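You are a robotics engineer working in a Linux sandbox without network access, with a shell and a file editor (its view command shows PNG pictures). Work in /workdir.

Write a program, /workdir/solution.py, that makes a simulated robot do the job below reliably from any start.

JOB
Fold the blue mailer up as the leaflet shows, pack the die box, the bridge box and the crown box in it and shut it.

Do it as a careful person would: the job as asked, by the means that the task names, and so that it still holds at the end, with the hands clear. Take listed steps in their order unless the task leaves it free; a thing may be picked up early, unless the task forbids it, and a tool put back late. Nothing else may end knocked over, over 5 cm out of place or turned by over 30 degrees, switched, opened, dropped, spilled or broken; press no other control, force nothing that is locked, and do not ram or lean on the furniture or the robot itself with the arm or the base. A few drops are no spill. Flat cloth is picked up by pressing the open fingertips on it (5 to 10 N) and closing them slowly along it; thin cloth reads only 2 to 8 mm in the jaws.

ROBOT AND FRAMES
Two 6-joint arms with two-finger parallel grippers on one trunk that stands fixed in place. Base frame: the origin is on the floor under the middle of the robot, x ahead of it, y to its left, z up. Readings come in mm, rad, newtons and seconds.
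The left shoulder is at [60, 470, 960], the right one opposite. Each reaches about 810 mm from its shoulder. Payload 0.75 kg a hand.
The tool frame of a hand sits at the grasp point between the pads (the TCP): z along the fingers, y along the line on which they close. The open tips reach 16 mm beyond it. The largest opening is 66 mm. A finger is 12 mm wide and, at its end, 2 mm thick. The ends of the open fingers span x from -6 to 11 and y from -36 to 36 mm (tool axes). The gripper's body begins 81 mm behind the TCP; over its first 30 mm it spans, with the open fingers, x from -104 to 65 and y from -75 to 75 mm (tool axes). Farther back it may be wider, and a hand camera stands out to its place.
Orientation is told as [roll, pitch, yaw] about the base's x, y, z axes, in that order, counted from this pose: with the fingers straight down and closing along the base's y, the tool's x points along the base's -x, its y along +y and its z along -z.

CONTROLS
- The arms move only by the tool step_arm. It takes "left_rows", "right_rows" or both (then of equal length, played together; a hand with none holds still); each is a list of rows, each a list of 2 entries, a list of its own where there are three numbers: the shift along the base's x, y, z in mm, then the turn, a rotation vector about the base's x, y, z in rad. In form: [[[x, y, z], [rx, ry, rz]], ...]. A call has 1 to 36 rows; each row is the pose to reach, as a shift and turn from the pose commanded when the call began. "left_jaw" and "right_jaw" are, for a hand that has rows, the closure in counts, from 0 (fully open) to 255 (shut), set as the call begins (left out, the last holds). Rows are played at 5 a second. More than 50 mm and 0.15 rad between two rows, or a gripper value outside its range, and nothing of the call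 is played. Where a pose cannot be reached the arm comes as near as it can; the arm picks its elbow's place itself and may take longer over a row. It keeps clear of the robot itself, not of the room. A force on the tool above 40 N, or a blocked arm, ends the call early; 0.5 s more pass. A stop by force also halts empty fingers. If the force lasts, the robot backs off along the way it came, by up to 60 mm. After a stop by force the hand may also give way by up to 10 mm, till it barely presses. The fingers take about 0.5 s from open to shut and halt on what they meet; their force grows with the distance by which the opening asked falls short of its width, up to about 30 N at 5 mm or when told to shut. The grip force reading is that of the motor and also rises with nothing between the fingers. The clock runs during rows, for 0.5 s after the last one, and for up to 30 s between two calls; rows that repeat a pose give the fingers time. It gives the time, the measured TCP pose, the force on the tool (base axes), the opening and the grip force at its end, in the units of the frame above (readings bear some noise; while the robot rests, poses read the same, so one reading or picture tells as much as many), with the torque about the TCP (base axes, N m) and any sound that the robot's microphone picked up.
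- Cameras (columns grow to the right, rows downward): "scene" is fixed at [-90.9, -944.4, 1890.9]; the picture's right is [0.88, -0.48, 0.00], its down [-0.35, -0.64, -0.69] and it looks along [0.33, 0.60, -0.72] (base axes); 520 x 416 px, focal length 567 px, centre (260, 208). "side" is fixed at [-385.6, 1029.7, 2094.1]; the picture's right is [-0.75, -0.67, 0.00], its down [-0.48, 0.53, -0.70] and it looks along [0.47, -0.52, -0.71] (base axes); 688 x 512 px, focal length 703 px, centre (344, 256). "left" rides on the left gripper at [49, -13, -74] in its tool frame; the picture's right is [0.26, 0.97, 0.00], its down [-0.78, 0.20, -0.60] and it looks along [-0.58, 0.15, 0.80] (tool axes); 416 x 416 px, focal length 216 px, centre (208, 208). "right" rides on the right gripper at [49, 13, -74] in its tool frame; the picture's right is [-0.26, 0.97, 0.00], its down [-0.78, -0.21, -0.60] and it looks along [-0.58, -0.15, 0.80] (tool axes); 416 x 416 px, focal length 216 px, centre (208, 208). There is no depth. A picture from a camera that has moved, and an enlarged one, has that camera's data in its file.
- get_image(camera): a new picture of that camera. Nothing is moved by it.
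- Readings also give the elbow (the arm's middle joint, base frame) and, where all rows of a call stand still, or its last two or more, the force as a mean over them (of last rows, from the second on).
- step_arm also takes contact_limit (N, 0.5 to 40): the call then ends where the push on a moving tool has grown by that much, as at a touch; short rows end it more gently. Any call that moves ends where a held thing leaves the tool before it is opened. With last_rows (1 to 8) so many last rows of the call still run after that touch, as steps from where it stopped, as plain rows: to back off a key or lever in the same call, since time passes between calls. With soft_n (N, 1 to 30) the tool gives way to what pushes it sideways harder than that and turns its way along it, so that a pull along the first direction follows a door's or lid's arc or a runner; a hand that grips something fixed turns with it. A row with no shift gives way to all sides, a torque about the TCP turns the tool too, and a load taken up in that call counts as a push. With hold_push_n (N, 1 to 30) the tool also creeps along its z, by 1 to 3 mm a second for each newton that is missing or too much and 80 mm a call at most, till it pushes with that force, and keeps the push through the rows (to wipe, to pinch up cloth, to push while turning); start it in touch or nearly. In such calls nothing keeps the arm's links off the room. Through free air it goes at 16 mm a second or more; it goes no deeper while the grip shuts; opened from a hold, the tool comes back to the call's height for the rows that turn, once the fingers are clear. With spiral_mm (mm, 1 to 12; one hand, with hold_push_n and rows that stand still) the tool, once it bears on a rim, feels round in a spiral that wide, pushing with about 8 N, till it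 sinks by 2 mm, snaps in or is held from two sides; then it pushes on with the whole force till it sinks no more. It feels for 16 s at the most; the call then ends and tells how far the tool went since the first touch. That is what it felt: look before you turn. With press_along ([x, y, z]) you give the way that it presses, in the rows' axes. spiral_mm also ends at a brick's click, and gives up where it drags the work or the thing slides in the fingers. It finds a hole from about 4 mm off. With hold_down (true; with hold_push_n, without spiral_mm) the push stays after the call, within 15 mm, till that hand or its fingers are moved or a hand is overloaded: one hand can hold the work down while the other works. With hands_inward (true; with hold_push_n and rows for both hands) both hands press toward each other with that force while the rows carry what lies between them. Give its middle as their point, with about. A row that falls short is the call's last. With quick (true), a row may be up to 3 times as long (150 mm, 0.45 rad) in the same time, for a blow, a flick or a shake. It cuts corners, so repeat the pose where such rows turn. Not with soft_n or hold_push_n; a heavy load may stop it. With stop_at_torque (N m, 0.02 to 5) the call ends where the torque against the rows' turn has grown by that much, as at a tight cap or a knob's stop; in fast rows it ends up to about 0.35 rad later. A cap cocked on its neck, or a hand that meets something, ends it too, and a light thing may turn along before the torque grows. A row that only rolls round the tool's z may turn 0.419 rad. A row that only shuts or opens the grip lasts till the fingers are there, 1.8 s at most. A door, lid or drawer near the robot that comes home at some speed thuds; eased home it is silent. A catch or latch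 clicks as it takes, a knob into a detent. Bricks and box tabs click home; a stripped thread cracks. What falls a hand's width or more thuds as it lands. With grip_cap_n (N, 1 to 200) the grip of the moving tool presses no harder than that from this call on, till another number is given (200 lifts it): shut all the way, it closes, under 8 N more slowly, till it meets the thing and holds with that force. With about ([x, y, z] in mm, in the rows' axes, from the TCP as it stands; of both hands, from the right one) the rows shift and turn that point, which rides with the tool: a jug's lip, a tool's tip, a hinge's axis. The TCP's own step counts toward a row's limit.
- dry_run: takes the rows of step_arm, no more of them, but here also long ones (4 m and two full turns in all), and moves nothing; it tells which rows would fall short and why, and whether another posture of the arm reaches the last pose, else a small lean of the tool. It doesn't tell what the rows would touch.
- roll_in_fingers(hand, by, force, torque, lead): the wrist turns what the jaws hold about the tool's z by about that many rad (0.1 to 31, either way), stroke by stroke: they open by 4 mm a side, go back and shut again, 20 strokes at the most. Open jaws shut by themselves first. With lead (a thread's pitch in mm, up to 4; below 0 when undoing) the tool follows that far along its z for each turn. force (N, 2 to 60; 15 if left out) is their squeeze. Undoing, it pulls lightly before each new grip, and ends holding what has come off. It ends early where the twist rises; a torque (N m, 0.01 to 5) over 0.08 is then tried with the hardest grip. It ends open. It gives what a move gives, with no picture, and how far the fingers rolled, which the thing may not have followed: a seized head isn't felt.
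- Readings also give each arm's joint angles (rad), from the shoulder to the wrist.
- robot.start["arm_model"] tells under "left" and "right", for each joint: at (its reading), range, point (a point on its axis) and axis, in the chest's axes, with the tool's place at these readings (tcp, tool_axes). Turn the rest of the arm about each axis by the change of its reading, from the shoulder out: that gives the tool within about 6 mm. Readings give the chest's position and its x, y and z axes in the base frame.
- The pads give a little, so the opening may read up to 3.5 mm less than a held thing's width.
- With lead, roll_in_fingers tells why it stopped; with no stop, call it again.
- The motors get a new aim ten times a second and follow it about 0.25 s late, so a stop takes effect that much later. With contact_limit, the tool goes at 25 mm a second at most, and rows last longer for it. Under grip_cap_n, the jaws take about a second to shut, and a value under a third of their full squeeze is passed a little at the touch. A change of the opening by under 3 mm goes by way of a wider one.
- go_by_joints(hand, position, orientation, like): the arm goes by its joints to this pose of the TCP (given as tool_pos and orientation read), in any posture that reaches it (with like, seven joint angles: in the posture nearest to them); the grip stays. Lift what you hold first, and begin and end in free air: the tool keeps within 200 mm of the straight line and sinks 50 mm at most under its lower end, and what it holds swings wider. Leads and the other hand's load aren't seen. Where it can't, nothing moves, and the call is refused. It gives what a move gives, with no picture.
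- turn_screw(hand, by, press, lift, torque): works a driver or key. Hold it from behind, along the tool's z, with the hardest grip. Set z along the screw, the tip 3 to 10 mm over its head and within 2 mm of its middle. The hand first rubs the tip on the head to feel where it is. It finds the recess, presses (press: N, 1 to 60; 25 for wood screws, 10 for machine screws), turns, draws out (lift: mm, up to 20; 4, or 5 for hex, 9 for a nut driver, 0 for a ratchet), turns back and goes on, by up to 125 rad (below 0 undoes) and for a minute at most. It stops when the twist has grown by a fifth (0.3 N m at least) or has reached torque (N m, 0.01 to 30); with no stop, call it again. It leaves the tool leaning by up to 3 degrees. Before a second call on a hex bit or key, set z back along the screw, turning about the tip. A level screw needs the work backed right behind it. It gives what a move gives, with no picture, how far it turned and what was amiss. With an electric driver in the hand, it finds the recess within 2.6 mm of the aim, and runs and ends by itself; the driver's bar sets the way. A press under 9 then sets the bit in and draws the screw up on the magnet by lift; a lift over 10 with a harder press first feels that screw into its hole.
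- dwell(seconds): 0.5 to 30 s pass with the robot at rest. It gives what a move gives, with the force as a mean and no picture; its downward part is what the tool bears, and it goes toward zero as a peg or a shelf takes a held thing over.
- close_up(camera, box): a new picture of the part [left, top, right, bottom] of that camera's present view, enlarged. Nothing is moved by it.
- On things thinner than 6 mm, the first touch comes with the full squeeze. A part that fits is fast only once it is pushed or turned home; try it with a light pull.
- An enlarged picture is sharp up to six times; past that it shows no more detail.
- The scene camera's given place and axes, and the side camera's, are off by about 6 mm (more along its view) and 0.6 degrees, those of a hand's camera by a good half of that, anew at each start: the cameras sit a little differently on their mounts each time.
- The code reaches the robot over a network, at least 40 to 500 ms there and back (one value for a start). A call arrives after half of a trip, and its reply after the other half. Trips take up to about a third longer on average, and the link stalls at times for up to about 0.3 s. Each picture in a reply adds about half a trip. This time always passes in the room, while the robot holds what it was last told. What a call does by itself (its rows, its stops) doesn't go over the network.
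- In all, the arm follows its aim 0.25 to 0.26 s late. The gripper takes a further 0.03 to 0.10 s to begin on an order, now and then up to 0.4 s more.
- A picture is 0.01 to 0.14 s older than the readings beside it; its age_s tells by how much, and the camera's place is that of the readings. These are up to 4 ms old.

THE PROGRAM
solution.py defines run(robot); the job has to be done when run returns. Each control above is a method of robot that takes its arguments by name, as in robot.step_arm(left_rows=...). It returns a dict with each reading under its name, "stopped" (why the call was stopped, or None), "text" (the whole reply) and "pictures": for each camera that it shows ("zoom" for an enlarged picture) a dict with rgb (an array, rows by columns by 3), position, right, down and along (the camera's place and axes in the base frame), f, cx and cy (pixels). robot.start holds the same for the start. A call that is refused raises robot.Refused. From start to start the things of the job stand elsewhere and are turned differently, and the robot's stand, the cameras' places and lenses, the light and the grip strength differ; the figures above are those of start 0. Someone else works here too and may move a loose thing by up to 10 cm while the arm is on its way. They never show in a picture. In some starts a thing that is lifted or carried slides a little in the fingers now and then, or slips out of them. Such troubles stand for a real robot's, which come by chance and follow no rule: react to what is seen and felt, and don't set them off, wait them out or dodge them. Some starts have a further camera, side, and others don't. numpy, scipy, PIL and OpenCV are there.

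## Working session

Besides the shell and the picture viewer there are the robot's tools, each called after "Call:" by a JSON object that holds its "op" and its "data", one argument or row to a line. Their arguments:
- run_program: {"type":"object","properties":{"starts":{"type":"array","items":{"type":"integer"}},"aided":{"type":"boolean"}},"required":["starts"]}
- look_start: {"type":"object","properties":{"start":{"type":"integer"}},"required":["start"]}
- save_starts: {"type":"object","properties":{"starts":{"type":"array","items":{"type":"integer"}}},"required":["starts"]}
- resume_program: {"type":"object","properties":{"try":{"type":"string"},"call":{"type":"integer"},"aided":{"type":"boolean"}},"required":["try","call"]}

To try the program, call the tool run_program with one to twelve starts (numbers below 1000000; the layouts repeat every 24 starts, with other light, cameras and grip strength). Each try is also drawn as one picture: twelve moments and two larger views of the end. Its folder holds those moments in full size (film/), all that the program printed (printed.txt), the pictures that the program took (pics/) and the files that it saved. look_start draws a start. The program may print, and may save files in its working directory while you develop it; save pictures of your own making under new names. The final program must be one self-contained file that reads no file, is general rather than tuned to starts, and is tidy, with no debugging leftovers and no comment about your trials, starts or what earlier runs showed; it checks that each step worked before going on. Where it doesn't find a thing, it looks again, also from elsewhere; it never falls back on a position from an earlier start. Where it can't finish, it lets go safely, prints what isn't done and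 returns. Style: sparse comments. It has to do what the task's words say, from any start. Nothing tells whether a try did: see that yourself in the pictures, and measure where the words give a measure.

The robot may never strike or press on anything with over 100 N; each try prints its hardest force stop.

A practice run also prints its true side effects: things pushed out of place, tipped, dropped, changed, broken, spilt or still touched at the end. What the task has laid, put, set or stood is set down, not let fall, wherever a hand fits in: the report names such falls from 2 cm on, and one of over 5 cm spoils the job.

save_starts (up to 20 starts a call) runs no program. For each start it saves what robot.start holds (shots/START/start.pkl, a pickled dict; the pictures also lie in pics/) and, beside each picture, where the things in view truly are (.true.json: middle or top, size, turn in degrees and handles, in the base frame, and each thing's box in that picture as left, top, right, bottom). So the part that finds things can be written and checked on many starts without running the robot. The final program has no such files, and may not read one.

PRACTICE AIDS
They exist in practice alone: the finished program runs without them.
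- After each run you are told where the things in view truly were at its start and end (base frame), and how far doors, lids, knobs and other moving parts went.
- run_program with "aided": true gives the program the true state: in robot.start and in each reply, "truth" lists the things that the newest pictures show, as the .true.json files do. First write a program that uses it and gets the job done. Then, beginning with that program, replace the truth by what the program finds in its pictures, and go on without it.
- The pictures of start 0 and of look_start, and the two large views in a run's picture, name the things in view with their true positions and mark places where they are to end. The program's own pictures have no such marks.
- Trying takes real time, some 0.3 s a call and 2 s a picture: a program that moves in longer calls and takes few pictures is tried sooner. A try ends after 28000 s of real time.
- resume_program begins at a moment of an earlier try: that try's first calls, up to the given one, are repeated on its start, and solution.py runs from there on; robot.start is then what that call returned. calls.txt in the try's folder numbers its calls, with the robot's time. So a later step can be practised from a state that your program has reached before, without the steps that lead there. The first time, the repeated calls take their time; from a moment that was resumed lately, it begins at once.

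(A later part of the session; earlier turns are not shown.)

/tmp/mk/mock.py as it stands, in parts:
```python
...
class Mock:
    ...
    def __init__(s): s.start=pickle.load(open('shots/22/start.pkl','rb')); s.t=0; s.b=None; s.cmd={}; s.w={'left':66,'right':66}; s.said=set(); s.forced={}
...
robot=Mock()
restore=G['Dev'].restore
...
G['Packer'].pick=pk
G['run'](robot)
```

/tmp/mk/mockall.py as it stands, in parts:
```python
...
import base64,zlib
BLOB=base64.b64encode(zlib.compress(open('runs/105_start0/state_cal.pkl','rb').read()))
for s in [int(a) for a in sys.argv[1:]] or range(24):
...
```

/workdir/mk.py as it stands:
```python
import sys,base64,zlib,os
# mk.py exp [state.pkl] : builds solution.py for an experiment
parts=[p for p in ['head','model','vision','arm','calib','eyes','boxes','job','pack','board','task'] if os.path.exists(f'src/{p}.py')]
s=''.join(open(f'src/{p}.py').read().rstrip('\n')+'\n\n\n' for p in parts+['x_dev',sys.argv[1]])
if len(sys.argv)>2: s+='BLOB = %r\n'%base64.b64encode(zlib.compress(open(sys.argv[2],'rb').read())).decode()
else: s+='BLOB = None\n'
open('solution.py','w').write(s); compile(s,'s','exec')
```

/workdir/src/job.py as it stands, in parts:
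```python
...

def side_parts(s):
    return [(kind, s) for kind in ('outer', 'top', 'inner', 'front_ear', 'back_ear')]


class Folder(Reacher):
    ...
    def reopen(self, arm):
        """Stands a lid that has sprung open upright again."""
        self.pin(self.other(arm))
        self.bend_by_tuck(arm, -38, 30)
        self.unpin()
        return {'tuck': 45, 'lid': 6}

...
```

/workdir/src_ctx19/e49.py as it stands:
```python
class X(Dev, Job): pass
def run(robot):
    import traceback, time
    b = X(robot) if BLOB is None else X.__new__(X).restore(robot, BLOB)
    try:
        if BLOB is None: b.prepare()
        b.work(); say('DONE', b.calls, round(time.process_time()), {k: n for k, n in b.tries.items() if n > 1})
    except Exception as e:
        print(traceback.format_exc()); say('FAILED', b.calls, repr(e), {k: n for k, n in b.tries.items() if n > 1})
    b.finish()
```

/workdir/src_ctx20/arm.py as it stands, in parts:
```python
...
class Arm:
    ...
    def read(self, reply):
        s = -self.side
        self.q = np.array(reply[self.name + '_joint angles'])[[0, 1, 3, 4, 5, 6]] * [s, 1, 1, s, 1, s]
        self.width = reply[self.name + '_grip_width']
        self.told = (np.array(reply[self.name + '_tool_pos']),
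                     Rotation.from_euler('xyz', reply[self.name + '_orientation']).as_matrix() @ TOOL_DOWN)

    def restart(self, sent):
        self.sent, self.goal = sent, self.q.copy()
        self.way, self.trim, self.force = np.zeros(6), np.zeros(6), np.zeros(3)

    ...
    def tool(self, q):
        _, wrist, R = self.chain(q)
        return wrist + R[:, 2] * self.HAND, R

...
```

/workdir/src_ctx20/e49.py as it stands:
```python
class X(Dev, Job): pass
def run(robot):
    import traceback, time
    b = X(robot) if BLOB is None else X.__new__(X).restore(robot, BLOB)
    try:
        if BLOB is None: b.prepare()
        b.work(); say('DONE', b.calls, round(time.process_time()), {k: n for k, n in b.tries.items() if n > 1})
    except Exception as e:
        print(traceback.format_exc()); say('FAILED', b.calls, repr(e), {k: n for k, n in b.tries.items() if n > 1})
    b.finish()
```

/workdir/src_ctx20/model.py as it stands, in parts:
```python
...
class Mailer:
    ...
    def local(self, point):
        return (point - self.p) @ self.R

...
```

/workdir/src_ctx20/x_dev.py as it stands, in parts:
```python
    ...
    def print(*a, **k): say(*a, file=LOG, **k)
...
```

```bash
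cd /workdir && cat > src/e54.py <<'EOF'
import os
class X(Dev, Job):
    abort = os.getcwd().split('start')[-1] in ('36', '26', '28')
    def glimpse(self, tag, arm, *names):
        super().glimpse(tag, arm, *names)
        if self.abort and tag == 'in' and self.mailer.local(arm.p)[2] < 83:
            self.abort = False; arm.q = arm.q + [0, 0.06, 0, 0, 0, 0]; print('   forced abort')
EOF
sed -n '2,$p' src/e49.py >> src/e54.py; python mk.py e54; cat > f3.py <<'EOF'
import sys, itertools
src_=open('mock.py').read().replace("G['run'](robot)\n","").replace("G['run'](robot)","")
exec(src_)
import base64,zlib
BLOB=base64.b64encode(zlib.compress(open('runs/105_start0/state_cal.pkl','rb').read()))
for pose,lid,tuck in (((362,130,5),47,55),((358,120,7),56,40),((385,126,0),30,65),((350,140,10),47,67)):
    robot.__init__(); b=G['X'].__new__(G['X']).restore(robot,BLOB); b.peek=lambda *a,**k:0; b.blocks={}
    for a in b.arms: a.offset=a.offset*0; a.restart(a.tool(a.q))
    m=b.mailer=G['Mailer'](*pose[:2],np.radians(pose[2]))
    for s in (1,-1):
        for n,a in zip(G['side_parts'](s),(89.5,85,95,89.5,89.5)): m[n]=a
        m['wing',s]=92
    m['front']=m['back']=84; m['lid']=lid; m['tuck']=tuck
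    try: print(b.reopen(b.left))
    except G['Trouble'] as e: print(repr(e))
EOF
python f3.py; python mockall.py 0 3
```

```text
     left z[-0.0, -1.0, 0.0]>[0.0, -1.0, 0.0] x[-1.   0.  -0.1] other at[ -0.  -83.5  65.9] z[-0.0, 0.62, -0.79] x[-1. -0.  0.] gap 101
{'tuck': 45, 'lid': 6}
     left z[-0.0, -1.0, 0.0]>[0.0, -1.0, 0.0] x[-1.  0.  0.] other at[  0.  -83.5  65.9] z[0.0, 0.62, -0.79] x[-1.  0.  0.] gap 100
{'tuck': 45, 'lid': 6}
     left z[-0.0, -1.0, 0.0]>[0.0, -1.0, 0.0] x[-1.  0.  0.] other at[ -0.  -83.5  65.9] z[-0.0, 0.62, -0.79] x[-1.  0.  0.] gap 101
{'tuck': 45, 'lid': 6}
     left z[-0.0, -1.0, 0.0]>[0.0, -1.0, 0.0] x[-1.   0.  -0.3] other at[ -0.  -83.5  65.9] z[-0.0, 0.62, -0.79] x[-1. -0.  0.] gap 101
{'tuck': 45, 'lid': 6}
0 ok 965 {'push the board aside': 2, 'press the left side home': 3, 'press the right side home': 3, 'push the board back': 2} {'fold the right back ear': ['hands 20 apart']}
3 ok 1050 {'push the board aside': 3, 'press the left side home': 3, 'press the right side home': 3, 'push the board back': 4} {'fold the right back ear': ['hands 20 apart']}
```

```bash
cd /workdir && grep -A3 "^fold the front wall" mock0.txt mock3.txt | cut -c1-200
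```

```text
mock0.txt:fold the front wall
mock0.txt-     left z[0.26, -0.0, -0.97]>[0.26, -0.0, -0.97] x[-0.  1. -0.] other at[ 100. -115.    5.] z[0.35, 0.61, -0.71] x[-0.4 -0.6 -0.7] gap 36
mock0.txt-  look t 198
mock0.txt-fold the left front ear
--
mock3.txt:fold the front wall
mock3.txt-     left z[0.26, -0.0, -0.97]>[0.26, -0.0, -0.97] x[-0.  1. -0.] other at[ 100. -115.    5.] z[0.35, 0.61, -0.71] x[-0.4 -0.6 -0.7] gap 36
mock3.txt-  look t 237
mock3.txt-fold the left front ear
```

Call:
{"op": "run_program", "data": {
  "starts": [27,51,29,30,48,43,39,36,26,53,54,41],
  "aided": true
}}

```text
start 27: the program ran to its end; ended at 708 s after 431 calls; force stops 2, the hardest at 40 N; side effects: case board was pushed out of place; picture: runs/118_start27/film.png
truly, at the start (base frame, mm): blue mailer middle [399.0, 325.0, 741.0], turned -66.0 degrees; die box middle [606.0, -81.0, 755.0], turned -102.0 degrees; blue mailer inside top [403.0, 327.0, 743.0], turned -66.0 degrees; bridge box middle [525.0, -55.0, 754.0], turned -108.0 degrees; crown box middle [449.0, -31.0, 754.0], turned -114.0 degrees; blue mailer left back ear middle [435.0, 461.0, 741.0], turned to 0.0 degrees (shut 90.0, open 0.0); blue mailer left outer wall middle [351.0, 436.0, 741.0], turned to -0.0 degrees (shut 90.0, open 0.0); blue mailer back wall middle [481.0, 361.0, 741.0], turned to -0.0 degrees (shut 90.0, open 0.0); blue mailer left wall top middle [336.0, 469.0, 741.0], turned to 0.0 degrees (shut 90.0, open 0.0); blue mailer left inner wall middle [322.0, 501.0, 741.0], turned to 0.0 degrees (shut 90.0, open 0.0); blue mailer left lid wing middle [521.0, 488.0, 741.0], turned to 0.0 degrees (shut 90.0, open 0.0); blue mailer left front ear middle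 [275.0, 391.0, 741.0], turned to -0.0 degrees (shut 90.0, open 0.0); blue mailer lid middle [561.0, 396.0, 741.0], turned to -0.0 degrees (shut 90.0, open 0.0); blue mailer front wall middle [318.0, 290.0, 741.0], turned to 0.0 degrees (shut 90.0, open 0.0); blue mailer right back ear middle [524.0, 259.0, 741.0], turned to 0.0 degrees (shut 90.0, open 0.0); blue mailer right outer wall middle [448.0, 214.0, 741.0], turned to -0.0 degrees (shut 90.0, open 0.0)
truly, at the end (base frame, mm): blue mailer middle [408.0, 149.0, 749.0], turned -82.0 degrees; die box middle [644.0, -51.0, 755.0], turned -48.0 degrees; blue mailer inside top [412.0, 150.0, 750.0], turned -82.0 degrees; bridge box middle [577.0, -100.0, 754.0], turned -57.0 degrees; crown box middle [511.0, -145.0, 754.0], turned -62.0 degrees; blue mailer left inner wall middle [383.0, 334.0, 767.0], turned to 34.7 degrees (shut 90.0, open 0.0); folded teal shirt middle [529.0, 743.0, 769.0], turned -89.0 degrees; blue mailer left wall top middle [385.0, 304.0, 749.0], turned to -0.2 degrees (shut 90.0, open 0.0); folded teal shirt middle [536.0, 746.0, 749.0], turned -91.0 degrees; blue mailer left front ear middle [329.0, 249.0, 786.0], turned to -0.9 degrees (shut 90.0, open 0.0); blue mailer left outer wall middle [390.0, 269.0, 749.0], turned to 0.1 degrees (shut 90.0, open 0.0); blue mailer left back ear middle [481.0, 248.0, 767.0], turned to 85.8 degrees (shut 90.0, open 0.0); blue mailer left lid wing middle [567.0, 275.0, 742.0], turned to 0.5 degrees (shut 90.0, open 0.0); blue mailer right inner wall middle [436.0, -41.0, 750.0], turned to -0.0 degrees (shut 90.0, open 0.0); dispatch board middle [581.0, -97.0, 742.0], turned -56.0 degrees; blue mailer front wall middle [345.0, 140.0, 787.0],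 turned to 69.4 degrees (shut 90.0, open 0.0)
truly, parts that move: blue mailer left back ear turns from 90 (shut) to 0 (open) degrees: 0 at the start, 0 to 88 on the way, 85.8 at the end; blue mailer left outer wall turns from 90 (shut) to 0 (open) degrees: -0 at the start, -0.2 to 0.8 on the way, 0.1 at the end; blue mailer back wall turns from 90 (shut) to 0 (open) degrees: -0 at the start, -0.5 to 18 on the way, 7.2 at the end; blue mailer left wall top turns from 90 (shut) to 0 (open) degrees: 0 at the start, -1 to 1.6 on the way, -0.2 at the end; blue mailer left inner wall turns from 90 (shut) to 0 (open) degrees: 0 at the start, 0 to 72.7 on the way, 34.7 at the end; blue mailer left lid wing turns from 90 (shut) to 0 (open) degrees: 0 at the start, 0 to 0.5 on the way, 0.5 at the end; blue mailer left front ear turns from 90 (shut) to 0 (open) degrees: -0 at the start, -0.9 to 0.4 on the way, -0.9 at the end; blue mailer lid turns from 90 (shut) to 0 (open) degrees: -0 at the start, -0.5 to 1.4 on the way, -0.3 at the end
FAILED 428 Trouble('could not fold the left front ear') {'push the board aside': 3, 'bring the blank into place': 3, 'raise the left inner wall': 2, 'raise the front wall': 3, 'flat': 7, 'fold the front wall': 2, 'fold the left front ear': 9, 'make room to fold the left front ear': 6, 'make room to bring the blank into place': 2}

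start 51: the program ran to its end; ended at 1053 s after 702 calls; force stops 0; side effects: case board was pushed out of place; picture: runs/118_start51/film.png
truly, at the start (base frame, mm): blue mailer middle [399.0, 325.0, 741.0], turned -66.0 degrees; die box middle [606.0, -81.0, 755.0], turned -102.0 degrees; blue mailer inside top [403.0, 327.0, 743.0], turned -66.0 degrees; bridge box middle [525.0, -55.0, 754.0], turned -108.0 degrees; crown box middle [449.0, -31.0, 754.0], turned -114.0 degrees; blue mailer right outer wall middle [448.0, 214.0, 741.0], turned to -0.0 degrees (shut 90.0, open 0.0); blue mailer front wall middle [318.0, 290.0, 741.0], turned to 0.0 degrees (shut 90.0, open 0.0); blue mailer right front ear middle [363.0, 189.0, 741.0], turned to -0.0 degrees (shut 90.0, open 0.0); blue mailer right wall top middle [462.0, 181.0, 741.0], turned to 0.0 degrees (shut 90.0, open 0.0); blue mailer back wall middle [481.0, 361.0, 741.0], turned to -0.0 degrees (shut 90.0, open 0.0); blue mailer right back ear middle [524.0, 259.0, 741.0], turned to 0.0 degrees (shut 90.0, open 0.0); blue mailer right inner wall middle [476.0, 149.0, 741.0], turned to 0.0 degrees (shut 90.0, open 0.0); blue mailer left outer wall middle [351.0, 436.0, 741.0], turned to -0.0 degrees (shut 90.0, open 0.0); blue mailer left front ear middle [275.0, 391.0, 741.0], turned to -0.0 degrees (shut 90.0, open 0.0); blue mailer left back ear middle [435.0, 461.0, 741.0], turned to 0.0 degrees (shut 90.0, open 0.0); blue mailer lid middle [561.0, 396.0, 741.0], turned to -0.0 degrees (shut 90.0, open 0.0)
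truly, at the end (base frame, mm): blue mailer middle [367.0, 59.0, 741.0], turned -81.0 degrees; die box middle [657.0, -62.0, 755.0], turned -56.0 degrees; blue mailer inside top [371.0, 60.0, 743.0], turned -81.0 degrees; bridge box middle [572.0, -108.0, 754.0], turned -64.0 degrees; crown box middle [501.0, -146.0, 754.0], turned -69.0 degrees; folded teal shirt middle [529.0, 743.0, 769.0], turned -89.0 degrees; folded teal shirt middle [536.0, 746.0, 749.0], turned -91.0 degrees; blue mailer left lid wing middle [420.0, 170.0, 861.0], turned to 0.4 degrees (shut 90.0, open 0.0); blue mailer right lid wing middle [451.0, -29.0, 861.0], turned to 0.9 degrees (shut 90.0, open 0.0); blue mailer right wall top middle [380.0, -25.0, 807.0], turned to 87.9 degrees (shut 90.0, open 0.0); blue mailer right front ear middle [347.0, -30.0, 775.0], turned to 89.5 degrees (shut 90.0, open 0.0); blue mailer right outer wall middle [381.0, -28.0, 774.0], turned to 89.5 degrees (shut 90.0, open 0.0); blue mailer right inner wall middle [380.0, -21.0, 775.0], turned to 91.5 degrees (shut 90.0, open 0.0); dispatch board middle [577.0, -106.0, 742.0], turned -63.0 degrees; blue mailer right back ear middle [415.0, -19.0, 775.0], turned to 89.4 degrees (shut 90.0, open 0.0); blue mailer left wall top middle [353.0, 143.0, 807.0], turned to 86.5 degrees (shut 90.0, open 0.0)
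truly, parts that move: blue mailer right outer wall turns from 90 (shut) to 0 (open) degrees: -0 at the start, -1.3 to 91.7 on the way, 89.5 at the end; blue mailer front wall turns from 90 (shut) to 0 (open) degrees: 0 at the start, 0 to 89.4 on the way, 85.3 at the end; blue mailer right front ear turns from 90 (shut) to 0 (open) degrees: -0 at the start, -134.7 to 163 on the way, 89.5 at the end; blue mailer right wall top turns from 90 (shut) to 0 (open) degrees: 0 at the start, -0.4 to 90.1 on the way, 87.9 at the end; blue mailer back wall turns from 90 (shut) to 0 (open) degrees: -0 at the start, -0.5 to 89.2 on the way, 83.8 at the end; blue mailer right back ear turns from 90 (shut) to 0 (open) degrees: 0 at the start, -2.9 to 171.4 on the way, 89.4 at the end; blue mailer right inner wall turns from 90 (shut) to 0 (open) degrees: 0 at the start, 0 to 109.4 on the way, 91.5 at the end; blue mailer left outer wall turns from 90 (shut) to 0 (open) degrees: -0 at the start, -0.2 to 90.8 on the way, 89.5 at the end
FAILED 700 Trouble('could not pack the die box') {'push the board aside': 4, 'bring the blank into place': 2, 'raise the left inner wall': 2, 'raise the front wall': 2, 'let go of the mailer': 2, 'pack the die box': 9, 'packing': 7, 'make room to pack the die box': 5, 'make room to bring the mailer to the boxes': 2}

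start 29: the program ran to its end; ended at 491 s after 340 calls; force stops 0; side effects: none; picture: runs/118_start29/film.png
truly, at the start (base frame, mm): blue mailer middle [389.0, 149.0, 741.0], turned -81.0 degrees; die box middle [626.0, -119.0, 755.0], turned -50.0 degrees; blue mailer inside top [393.0, 149.0, 743.0], turned -81.0 degrees; bridge box middle [556.0, -167.0, 754.0], turned -56.0 degrees; crown box middle [490.0, -212.0, 754.0], turned -62.0 degrees; blue mailer front wall middle [301.0, 136.0, 741.0], turned to 0.0 degrees (shut 90.0, open 0.0); blue mailer left front ear middle [286.0, 245.0, 741.0], turned to -0.0 degrees (shut 90.0, open 0.0); blue mailer right front ear middle [318.0, 27.0, 741.0], turned to -0.0 degrees (shut 90.0, open 0.0); blue mailer left outer wall middle [371.0, 269.0, 741.0], turned to -0.0 degrees (shut 90.0, open 0.0); blue mailer right outer wall middle [407.0, 29.0, 741.0], turned to -0.0 degrees (shut 90.0, open 0.0); blue mailer back wall middle [477.0, 162.0, 741.0], turned to -0.0 degrees (shut 90.0, open 0.0); blue mailer left wall top middle [366.0, 304.0, 741.0], turned to 0.0 degrees (shut 90.0, open 0.0); blue mailer right wall top middle [412.0, -6.0, 741.0], turned to 0.0 degrees (shut 90.0, open 0.0); blue mailer left back ear middle [459.0, 271.0, 741.0], turned to 0.0 degrees (shut 90.0, open 0.0); blue mailer right back ear middle [492.0, 53.0, 741.0], turned to 0.0 degrees (shut 90.0, open 0.0); blue mailer left inner wall middle [360.0, 339.0, 741.0], turned to 0.0 degrees (shut 90.0, open 0.0)
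truly, at the end (base frame, mm): blue mailer middle [414.0, 153.0, 750.0], turned -81.0 degrees; die box middle [626.0, -119.0, 755.0], turned -50.0 degrees; blue mailer inside top [418.0, 153.0, 751.0], turned -81.0 degrees; bridge box middle [556.0, -167.0, 754.0], turned -56.0 degrees; crown box middle [490.0, -212.0, 754.0], turned -62.0 degrees; folded teal shirt middle [529.0, 643.0, 769.0], turned -89.0 degrees; blue mailer left inner wall middle [387.0, 338.0, 767.0], turned to 32.3 degrees (shut 90.0, open 0.0); folded teal shirt middle [536.0, 646.0, 749.0], turned -91.0 degrees; blue mailer left wall top middle [389.0, 308.0, 750.0], turned to -0.2 degrees (shut 90.0, open 0.0); blue mailer left front ear middle [334.0, 251.0, 788.0], turned to -0.9 degrees (shut 90.0, open 0.0); blue mailer left outer wall middle [395.0, 272.0, 750.0], turned to 0.1 degrees (shut 90.0, open 0.0); blue mailer left back ear middle [486.0, 252.0, 767.0], turned to 85.9 degrees (shut 90.0, open 0.0); dispatch board middle [560.0, -164.0, 742.0], turned -56.0 degrees; blue mailer left lid wing middle [572.0, 280.0, 742.0], turned to 0.4 degrees (shut 90.0, open 0.0); blue mailer right inner wall middle [444.0, -37.0, 751.0], turned to -0.0 degrees (shut 90.0, open 0.0); blue mailer front wall middle [352.0, 143.0, 789.0], turned to 69.6 degrees (shut 90.0, open 0.0)
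truly, parts that move: blue mailer front wall turns from 90 (shut) to 0 (open) degrees: 0 at the start, 0 to 73.9 on the way, 69.6 at the end; blue mailer left front ear turns from 90 (shut) to 0 (open) degrees: -0 at the start, -0.9 to 0.2 on the way, -0.9 at the end; blue mailer right front ear turns from 90 (shut) to 0 (open) degrees: -0 at the start, -0.8 to 0.8 on the way, -0.8 at the end; blue mailer left outer wall turns from 90 (shut) to 0 (open) degrees: -0 at the start, -0.1 to 0.2 on the way, 0.1 at the end; blue mailer right outer wall turns from 90 (shut) to 0 (open) degrees: -0 at the start, -0.2 to 2.1 on the way, 0.4 at the end; blue mailer back wall turns from 90 (shut) to 0 (open) degrees: -0 at the start, -0.1 to 19.3 on the way, 8 at the end; blue mailer left wall top turns from 90 (shut) to 0 (open) degrees: 0 at the start, -1.1 to 0.7 on the way, -0.2 at the end; blue mailer right wall top turns from 90 (shut) to 0 (open) degrees: 0 at the start, 0 to 1.7 on the way, 1.1 at the end
FAILED 337 Trouble('could not fold the left front ear') {'raise the left inner wall': 2, 'bring the blank into place': 2, 'raise the front wall': 2, 'fold the front wall': 4, 'fold the left front ear': 9, 'flat': 8, 'make room to fold the left front ear': 6, 'make room to bring the blank into place': 2}

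start 30: the program ran to its end; ended at 1439 s after 905 calls; force stops 0; side effects: none; picture: runs/118_start30/film.png
truly, at the start (base frame, mm): blue mailer middle [414.0, 211.0, 741.0], turned -67.0 degrees; die box middle [568.0, -33.0, 755.0], turned 41.0 degrees; blue mailer inside top [418.0, 213.0, 743.0], turned -67.0 degrees; bridge box middle [616.0, -103.0, 754.0], turned 34.0 degrees; crown box middle [661.0, -169.0, 754.0], turned 28.0 degrees; blue mailer front wall middle [332.0, 177.0, 741.0], turned to 0.0 degrees (shut 90.0, open 0.0); blue mailer right outer wall middle [461.0, 100.0, 741.0], turned to -0.0 degrees (shut 90.0, open 0.0); blue mailer back wall middle [496.0, 246.0, 741.0], turned to -0.0 degrees (shut 90.0, open 0.0); blue mailer right front ear middle [376.0, 76.0, 741.0], turned to -0.0 degrees (shut 90.0, open 0.0); blue mailer left outer wall middle [367.0, 323.0, 741.0], turned to -0.0 degrees (shut 90.0, open 0.0); blue mailer left front ear middle [291.0, 279.0, 741.0], turned to -0.0 degrees (shut 90.0, open 0.0); blue mailer right wall top middle [475.0, 66.0, 741.0], turned to 0.0 degrees (shut 90.0, open 0.0); blue mailer right back ear middle [538.0, 144.0, 741.0], turned to 0.0 degrees (shut 90.0, open 0.0); blue mailer left back ear middle [452.0, 346.0, 741.0], turned to 0.0 degrees (shut 90.0, open 0.0); blue mailer left wall top middle [353.0, 356.0, 741.0], turned to 0.0 degrees (shut 90.0, open 0.0); blue mailer right inner wall middle [489.0, 34.0, 741.0], turned to 0.0 degrees (shut 90.0, open 0.0)
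truly, at the end (base frame, mm): blue mailer middle [355.0, 121.0, 741.0], turned -82.0 degrees; die box middle [370.0, 168.0, 753.0], turned -86.0 degrees; blue mailer inside top [359.0, 121.0, 743.0], turned -82.0 degrees; bridge box middle [334.0, 89.0, 752.0], turned 97.0 degrees; crown box middle [381.0, 101.0, 752.0], turned 7.0 degrees; folded teal shirt middle [529.0, 643.0, 769.0], turned -89.0 degrees; folded teal shirt middle [536.0, 646.0, 749.0], turned -91.0 degrees; blue mailer left wall top middle [343.0, 205.0, 807.0], turned to 86.9 degrees (shut 90.0, open 0.0); blue mailer left back ear middle [378.0, 210.0, 775.0], turned to 89.4 degrees (shut 90.0, open 0.0); blue mailer left outer wall middle [343.0, 209.0, 774.0], turned to 89.5 degrees (shut 90.0, open 0.0); blue mailer left inner wall middle [344.0, 202.0, 775.0], turned to 92.4 degrees (shut 90.0, open 0.0); blue mailer left lid wing middle [354.0, 198.0, 780.0], turned to 92.2 degrees (shut 90.0, open 0.0); blue mailer left front ear middle [309.0, 200.0, 775.0], turned to 89.4 degrees (shut 90.0, open 0.0); blue mailer lid middle [363.0, 122.0, 804.0], turned to 98.3 degrees (shut 90.0, open 0.0)
truly, parts that move: blue mailer front wall turns from 90 (shut) to 0 (open) degrees: 0 at the start, 0 to 89 on the way, 84.1 at the end; blue mailer right outer wall turns from 90 (shut) to 0 (open) degrees: -0 at the start, -2.5 to 90.6 on the way, 89.5 at the end; blue mailer back wall turns from 90 (shut) to 0 (open) degrees: -0 at the start, -0.4 to 90 on the way, 84.1 at the end; blue mailer right front ear turns from 90 (shut) to 0 (open) degrees: -0 at the start, -134 to 162.4 on the way, 89.4 at the end; blue mailer left outer wall turns from 90 (shut) to 0 (open) degrees: -0 at the start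, -0.2 to 90.9 on the way, 89.5 at the end; blue mailer left front ear turns from 90 (shut) to 0 (open) degrees: -0 at the start, -0 to 155.7 on the way, 89.4 at the end; blue mailer right wall top turns from 90 (shut) to 0 (open) degrees: 0 at the start, -0.7 to 90.4 on the way, 89.9 at the end; blue mailer right back ear turns from 90 (shut) to 0 (open) degrees: 0 at the start, -0.2 to 172 on the way, 89.4 at the end
DONE 903 73 {'push the board aside': 4, 'raise the left back ear': 2, 'fold the left back ear': 2, 'bring the blank into place': 2, 'raise the left inner wall': 2, 'raise the front wall': 4, 'let go of the mailer': 4, 'steady the mailer from the left': 2, 'shut the lid': 2}

start 48: the program ran to its end; ended at 1155 s after 819 calls; force stops 0; side effects: none; picture: runs/118_start48/film.png
truly, at the start (base frame, mm): blue mailer middle [394.0, 269.0, 741.0], turned -79.0 degrees; die box middle [529.0, -16.0, 755.0], turned -60.0 degrees; blue mailer inside top [398.0, 269.0, 743.0], turned -79.0 degrees; bridge box middle [452.0, -51.0, 754.0], turned -66.0 degrees; crown box middle [379.0, -84.0, 754.0], turned -72.0 degrees; blue mailer front wall middle [307.0, 252.0, 741.0], turned to 0.0 degrees (shut 90.0, open 0.0); blue mailer back wall middle [482.0, 286.0, 741.0], turned to -0.0 degrees (shut 90.0, open 0.0); blue mailer left outer wall middle [371.0, 387.0, 741.0], turned to -0.0 degrees (shut 90.0, open 0.0); blue mailer left front ear middle [287.0, 360.0, 741.0], turned to -0.0 degrees (shut 90.0, open 0.0); blue mailer right outer wall middle [417.0, 150.0, 741.0], turned to -0.0 degrees (shut 90.0, open 0.0); blue mailer left back ear middle [459.0, 393.0, 741.0], turned to 0.0 degrees (shut 90.0, open 0.0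); dispatch board middle [456.0, -49.0, 742.0], turned -66.0 degrees; blue mailer left wall top middle [364.0, 423.0, 741.0], turned to 0.0 degrees (shut 90.0, open 0.0); blue mailer right front ear middle [329.0, 144.0, 741.0], turned to -0.0 degrees (shut 90.0, open 0.0); blue mailer right back ear middle [501.0, 177.0, 741.0], turned to 0.0 degrees (shut 90.0, open 0.0); blue mailer right inner wall middle [431.0, 80.0, 741.0], turned to 0.0 degrees (shut 90.0, open 0.0)
truly, at the end (base frame, mm): blue mailer middle [358.0, 115.0, 741.0], turned -85.0 degrees; die box middle [372.0, 150.0, 753.0], turned -84.0 degrees; blue mailer inside top [362.0, 115.0, 743.0], turned -85.0 degrees; bridge box middle [334.0, 83.0, 752.0], turned 94.0 degrees; crown box middle [381.0, 87.0, 752.0], turned -175.0 degrees; folded teal shirt middle [528.0, 743.0, 769.0], turned -89.0 degrees; folded teal shirt middle [535.0, 746.0, 749.0], turned -91.0 degrees; blue mailer left wall top middle [352.0, 200.0, 807.0], turned to 85.8 degrees (shut 90.0, open 0.0); blue mailer left outer wall middle [351.0, 203.0, 774.0], turned to 89.5 degrees (shut 90.0, open 0.0); blue mailer left back ear middle [386.0, 202.0, 775.0], turned to 89.4 degrees (shut 90.0, open 0.0); blue mailer left inner wall middle [352.0, 196.0, 775.0], turned to 93.6 degrees (shut 90.0, open 0.0); blue mailer left front ear middle [317.0, 197.0, 775.0], turned to 89.4 degrees (shut 90.0, open 0.0); blue mailer left lid wing middle [361.0, 192.0, 780.0], turned to 90.4 degrees (shut 90.0, open 0.0); dispatch board middle [460.0, -44.0, 742.0], turned -60.0 degrees
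truly, parts that move: blue mailer front wall turns from 90 (shut) to 0 (open) degrees: 0 at the start, 0 to 87.6 on the way, 84.1 at the end; blue mailer back wall turns from 90 (shut) to 0 (open) degrees: -0 at the start, -0.4 to 88.5 on the way, 84.1 at the end; blue mailer left outer wall turns from 90 (shut) to 0 (open) degrees: -0 at the start, -0.2 to 90.6 on the way, 89.5 at the end; blue mailer left front ear turns from 90 (shut) to 0 (open) degrees: -0 at the start, -1 to 159.1 on the way, 89.4 at the end; blue mailer right outer wall turns from 90 (shut) to 0 (open) degrees: -0 at the start, -1.9 to 90.6 on the way, 89.5 at the end; blue mailer left back ear turns from 90 (shut) to 0 (open) degrees: 0 at the start, 0 to 95.6 on the way, 89.4 at the end; blue mailer left wall top turns from 90 (shut) to 0 (open) degrees: 0 at the start, -1.1 to 89.3 on the way, 85.8 at the end; blue mailer right front ear turns from 90 (shut) to 0 (open) degrees: -0 at the start, -134.5 to 163.1 on the way, 89.4 at the end
DONE 817 63 {'push the board aside': 4, 'raise the left inner wall': 2, 'raise the front wall': 2, 'let go of the mailer': 4, 'steady the mailer from the left': 2, 'push the board back': 2}

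start 43: the program ran to its end; ended at 1675 s after 1053 calls; force stops 0; side effects: case board was pushed out of place; picture: runs/118_start43/film.png
truly, at the start (base frame, mm): blue mailer middle [337.0, 310.0, 741.0], turned -66.0 degrees; die box middle [512.0, -88.0, 755.0], turned -116.0 degrees; blue mailer inside top [340.0, 311.0, 743.0], turned -66.0 degrees; bridge box middle [440.0, -42.0, 754.0], turned -123.0 degrees; crown box middle [373.0, 1.0, 754.0], turned -129.0 degrees; dispatch board middle [444.0, -45.0, 742.0], turned -122.0 degrees; blue mailer right inner wall middle [416.0, 135.0, 741.0], turned to 0.0 degrees (shut 90.0, open 0.0); blue mailer front wall middle [256.0, 273.0, 741.0], turned to 0.0 degrees (shut 90.0, open 0.0); blue mailer left outer wall middle [287.0, 420.0, 741.0], turned to -0.0 degrees (shut 90.0, open 0.0); blue mailer back wall middle [418.0, 346.0, 741.0], turned to -0.0 degrees (shut 90.0, open 0.0); blue mailer right wall top middle [401.0, 167.0, 741.0], turned to 0.0 degrees (shut 90.0, open 0.0); blue mailer left front ear middle [212.0, 374.0, 741.0], turned to -0.0 degrees (shut 90.0, open 0.0); blue mailer right front ear middle [302.0, 173.0, 741.0], turned to -0.0 degrees (shut 90.0, open 0.0); blue mailer left back ear middle [371.0, 446.0, 741.0], turned to 0.0 degrees (shut 90.0, open 0.0); blue mailer left wall top middle [272.0, 453.0, 741.0], turned to 0.0 degrees (shut 90.0, open 0.0); blue mailer right outer wall middle [387.0, 199.0, 741.0], turned to -0.0 degrees (shut 90.0, open 0.0)
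truly, at the end (base frame, mm): blue mailer middle [356.0, 121.0, 741.0], turned -84.0 degrees; die box middle [373.0, 159.0, 753.0], turned -86.0 degrees; blue mailer inside top [360.0, 121.0, 743.0], turned -84.0 degrees; bridge box middle [332.0, 90.0, 752.0], turned -86.0 degrees; crown box middle [381.0, 95.0, 752.0], turned -174.0 degrees; folded teal shirt middle [479.0, 743.0, 769.0], turned -89.0 degrees; folded teal shirt middle [486.0, 746.0, 749.0], turned -91.0 degrees; blue mailer left wall top middle [347.0, 205.0, 807.0], turned to 86.1 degrees (shut 90.0, open 0.0); blue mailer left outer wall middle [347.0, 209.0, 774.0], turned to 89.5 degrees (shut 90.0, open 0.0); blue mailer left back ear middle [382.0, 209.0, 775.0], turned to 89.4 degrees (shut 90.0, open 0.0); blue mailer left inner wall middle [348.0, 202.0, 775.0], turned to 93.2 degrees (shut 90.0, open 0.0); blue mailer left front ear middle [313.0, 202.0, 775.0], turned to 89.4 degrees (shut 90.0, open 0.0); blue mailer left lid wing middle [358.0, 197.0, 780.0], turned to 92.5 degrees (shut 90.0, open 0.0); blue mailer lid middle [365.0, 122.0, 804.0], turned to 98.4 degrees (shut 90.0, open 0.0)
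truly, parts that move: blue mailer right inner wall turns from 90 (shut) to 0 (open) degrees: 0 at the start, 0 to 110.9 on the way, 90.6 at the end; blue mailer front wall turns from 90 (shut) to 0 (open) degrees: 0 at the start, 0 to 89.1 on the way, 83.9 at the end; blue mailer left outer wall turns from 90 (shut) to 0 (open) degrees: -0 at the start, -0.1 to 90.8 on the way, 89.5 at the end; blue mailer back wall turns from 90 (shut) to 0 (open) degrees: -0 at the start, -0.4 to 89.8 on the way, 84 at the end; blue mailer right wall top turns from 90 (shut) to 0 (open) degrees: 0 at the start, -0.3 to 89.6 on the way, 88.8 at the end; blue mailer left front ear turns from 90 (shut) to 0 (open) degrees: -0 at the start, -0.1 to 156.9 on the way, 89.4 at the end; blue mailer right front ear turns from 90 (shut) to 0 (open) degrees: -0 at the start, -134.4 to 161.7 on the way, 89.4 at the end; blue mailer left back ear turns from 90 (shut) to 0 (open) degrees: 0 at the start, 0 to 101.6 on the way, 89.4 at the end
FAILED 1051 Trouble('could not push the board back') {'push the board aside': 4, 'raise the left inner wall': 2, 'let go of the mailer': 4, 'steady the mailer from the left': 2, 'push the board back': 15}

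start 39: the program ran to its end; ended at 1298 s after 751 calls; force stops 1, the hardest at 40 N; side effects: none; picture: runs/118_start39/film.png
truly, at the start (base frame, mm): blue mailer middle [378.0, 190.0, 741.0], turned -88.0 degrees; die box middle [286.0, -123.0, 755.0], turned 85.0 degrees; blue mailer inside top [382.0, 191.0, 743.0], turned -88.0 degrees; bridge box middle [370.0, -139.0, 754.0], turned 79.0 degrees; crown box middle [448.0, -154.0, 754.0], turned 73.0 degrees; dispatch board middle [365.0, -138.0, 742.0], turned 79.0 degrees; blue mailer right inner wall middle [385.0, -2.0, 741.0], turned to 0.0 degrees (shut 90.0, open 0.0); blue mailer right wall top middle [383.0, 34.0, 741.0], turned to 0.0 degrees (shut 90.0, open 0.0); blue mailer front wall middle [290.0, 188.0, 741.0], turned to 0.0 degrees (shut 90.0, open 0.0); blue mailer right outer wall middle [382.0, 70.0, 741.0], turned to -0.0 degrees (shut 90.0, open 0.0); blue mailer right front ear middle [294.0, 78.0, 741.0], turned to -0.0 degrees (shut 90.0, open 0.0); blue mailer left front ear middle [287.0, 298.0, 741.0], turned to -0.0 degrees (shut 90.0, open 0.0); blue mailer right back ear middle [470.0, 83.0, 741.0], turned to 0.0 degrees (shut 90.0, open 0.0); blue mailer left outer wall middle [375.0, 311.0, 741.0], turned to -0.0 degrees (shut 90.0, open 0.0); blue mailer back wall middle [468.0, 193.0, 741.0], turned to -0.0 degrees (shut 90.0, open 0.0); blue mailer left wall top middle [373.0, 347.0, 741.0], turned to 0.0 degrees (shut 90.0, open 0.0)
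truly, at the end (base frame, mm): blue mailer middle [357.0, 123.0, 741.0], turned -83.0 degrees; die box middle [366.0, 162.0, 753.0], turned -82.0 degrees; bridge box middle [330.0, 90.0, 752.0], turned 96.0 degrees; crown box middle [384.0, 98.0, 752.0], turned 96.0 degrees; folded teal shirt middle [479.0, 693.0, 769.0], turned -89.0 degrees; folded teal shirt middle [486.0, 696.0, 749.0], turned -91.0 degrees; dispatch board middle [359.0, -168.0, 742.0], turned 87.0 degrees; blue mailer left wall top middle [346.0, 207.0, 807.0], turned to 86.6 degrees (shut 90.0, open 0.0); blue mailer left back ear middle [381.0, 211.0, 775.0], turned to 89.4 degrees (shut 90.0, open 0.0); blue mailer left outer wall middle [346.0, 210.0, 774.0], turned to 89.5 degrees (shut 90.0, open 0.0); blue mailer left inner wall middle [347.0, 203.0, 775.0], turned to 92.8 degrees (shut 90.0, open 0.0); blue mailer left lid wing middle [357.0, 199.0, 780.0], turned to 93.4 degrees (shut 90.0, open 0.0); blue mailer left front ear middle [312.0, 203.0, 775.0], turned to 89.4 degrees (shut 90.0, open 0.0); blue mailer lid middle [365.0, 124.0, 804.0], turned to 98.3 degrees (shut 90.0, open 0.0)
truly, parts that move: blue mailer right inner wall turns from 90 (shut) to 0 (open) degrees: 0 at the start, -0.1 to 109.4 on the way, 89.2 at the end; blue mailer right wall top turns from 90 (shut) to 0 (open) degrees: 0 at the start, -0.4 to 90.7 on the way, 90.2 at the end; blue mailer front wall turns from 90 (shut) to 0 (open) degrees: 0 at the start, 0 to 88.5 on the way, 84.2 at the end; blue mailer right outer wall turns from 90 (shut) to 0 (open) degrees: -0 at the start, -1.9 to 90.8 on the way, 89.5 at the end; blue mailer right front ear turns from 90 (shut) to 0 (open) degrees: -0 at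 the start, -135.3 to 160.7 on the way, 89.4 at the end; blue mailer left front ear turns from 90 (shut) to 0 (open) degrees: -0 at the start, -1.3 to 157.7 on the way, 89.4 at the end; blue mailer right back ear turns from 90 (shut) to 0 (open) degrees: 0 at the start, -1.6 to 169.5 on the way, 89.4 at the end; blue mailer left outer wall turns from 90 (shut) to 0 (open) degrees: -0 at the start, -0.2 to 91.2 on the way, 89.5 at the end
DONE 748 62 {'push the board aside': 3, 'raise the left inner wall': 2, 'raise the front wall': 3, 'let go of the mailer': 4, 'steady the mailer from the left': 2}

start 36: the program ran to its end; ended at 658 s after 383 calls; force stops 0; side effects: none; picture: runs/118_start36/film.png
truly, at the start (base frame, mm): blue mailer middle [376.0, 167.0, 741.0], turned -129.0 degrees; die box middle [616.0, -218.0, 755.0], turned -98.0 degrees; blue mailer inside top [380.0, 165.0, 743.0], turned -129.0 degrees; bridge box middle [534.0, -197.0, 754.0], turned -104.0 degrees; crown box middle [456.0, -178.0, 754.0], turned -110.0 degrees; dispatch board middle [539.0, -198.0, 742.0], turned -104.0 degrees; blue mailer right outer wall middle [300.0, 73.0, 741.0], turned to -0.0 degrees (shut 90.0, open 0.0); blue mailer right front ear middle [239.0, 137.0, 741.0], turned to -0.0 degrees (shut 90.0, open 0.0); blue mailer right wall top middle [278.0, 45.0, 741.0], turned to -0.0 degrees (shut 90.0, open 0.0); blue mailer front wall middle [308.0, 223.0, 741.0], turned to 0.0 degrees (shut 90.0, open 0.0); blue mailer right back ear middle [375.0, 26.0, 741.0], turned to 0.0 degrees (shut 90.0, open 0.0); blue mailer back wall middle [446.0, 111.0, 741.0], turned to -0.0 degrees (shut 90.0, open 0.0); blue mailer right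 inner wall middle [255.0, 18.0, 741.0], turned to 0.0 degrees (shut 90.0, open 0.0); blue mailer right lid wing middle [450.0, -23.0, 741.0], turned to 0.0 degrees (shut 90.0, open 0.0); blue mailer left outer wall middle [453.0, 261.0, 741.0], turned to -0.0 degrees (shut 90.0, open 0.0); blue mailer left front ear middle [378.0, 308.0, 741.0], turned to -0.0 degrees (shut 90.0, open 0.0)
truly, at the end (base frame, mm): blue mailer middle [417.0, 149.0, 750.0], turned -86.0 degrees; die box middle [616.0, -218.0, 755.0], turned -98.0 degrees; blue mailer inside top [422.0, 150.0, 751.0], turned -86.0 degrees; bridge box middle [534.0, -197.0, 754.0], turned -104.0 degrees; crown box middle [456.0, -178.0, 754.0], turned -110.0 degrees; folded teal shirt middle [479.0, 643.0, 769.0], turned -89.0 degrees; folded teal shirt middle [486.0, 646.0, 749.0], turned -91.0 degrees; blue mailer left inner wall middle [406.0, 335.0, 768.0], turned to 34.2 degrees (shut 90.0, open 0.0); blue mailer left wall top middle [405.0, 306.0, 750.0], turned to -0.1 degrees (shut 90.0, open 0.0); blue mailer left front ear middle [327.0, 253.0, 775.0], turned to 0.6 degrees (shut 90.0, open 0.0); blue mailer left outer wall middle [408.0, 270.0, 750.0], turned to -0.0 degrees (shut 90.0, open 0.0); dispatch board middle [539.0, -198.0, 742.0], turned -104.0 degrees; blue mailer left back ear middle [498.0, 243.0, 767.0], turned to 84.0 degrees (shut 90.0, open 0.0); blue mailer left lid wing middle [585.0, 263.0, 742.0], turned to 0.3 degrees (shut 90.0, open 0.0); blue mailer right inner wall middle [432.0, -42.0, 751.0], turned to -0.1 degrees (shut 90.0, open 0.0); blue mailer front wall middle [335.0, 143.0, 775.0], turned to 24.0 degrees (shut 90.0, open 0.0)
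truly, parts that move: blue mailer right outer wall turns from 90 (shut) to 0 (open) degrees: -0 at the start, -0 to 2.4 on the way, 0.4 at the end; blue mailer right front ear turns from 90 (shut) to 0 (open) degrees: -0 at the start, -0 to 0.7 on the way, 0.2 at the end; blue mailer right wall top turns from 90 (shut) to 0 (open) degrees: -0 at the start, -0.1 to -0 on the way, -0.1 at the end; blue mailer front wall turns from 90 (shut) to 0 (open) degrees: 0 at the start, 0 to 49.6 on the way, 24 at the end; blue mailer right back ear turns from 90 (shut) to 0 (open) degrees: 0 at the start, -0.8 to 0.4 on the way, -0.1 at the end; blue mailer back wall turns from 90 (shut) to 0 (open) degrees: -0 at the start, -0.2 to 19 on the way, 8.4 at the end; blue mailer right inner wall turns from 90 (shut) to 0 (open) degrees: 0 at the start, -0.1 to 0 on the way, -0.1 at the end; blue mailer right lid wing turns from 90 (shut) to 0 (open) degrees: 0 at the start, 0 to 0.5 on the way, 0.4 at the end
FAILED 380 Trouble('could not fold the front wall') {'bring the blank into place': 2, 'raise the left inner wall': 2, 'raise the front wall': 5, 'fold the front wall': 9}

start 26: the program ran to its end; ended at 1211 s after 758 calls; force stops 0; side effects: none; picture: runs/118_start26/film.png
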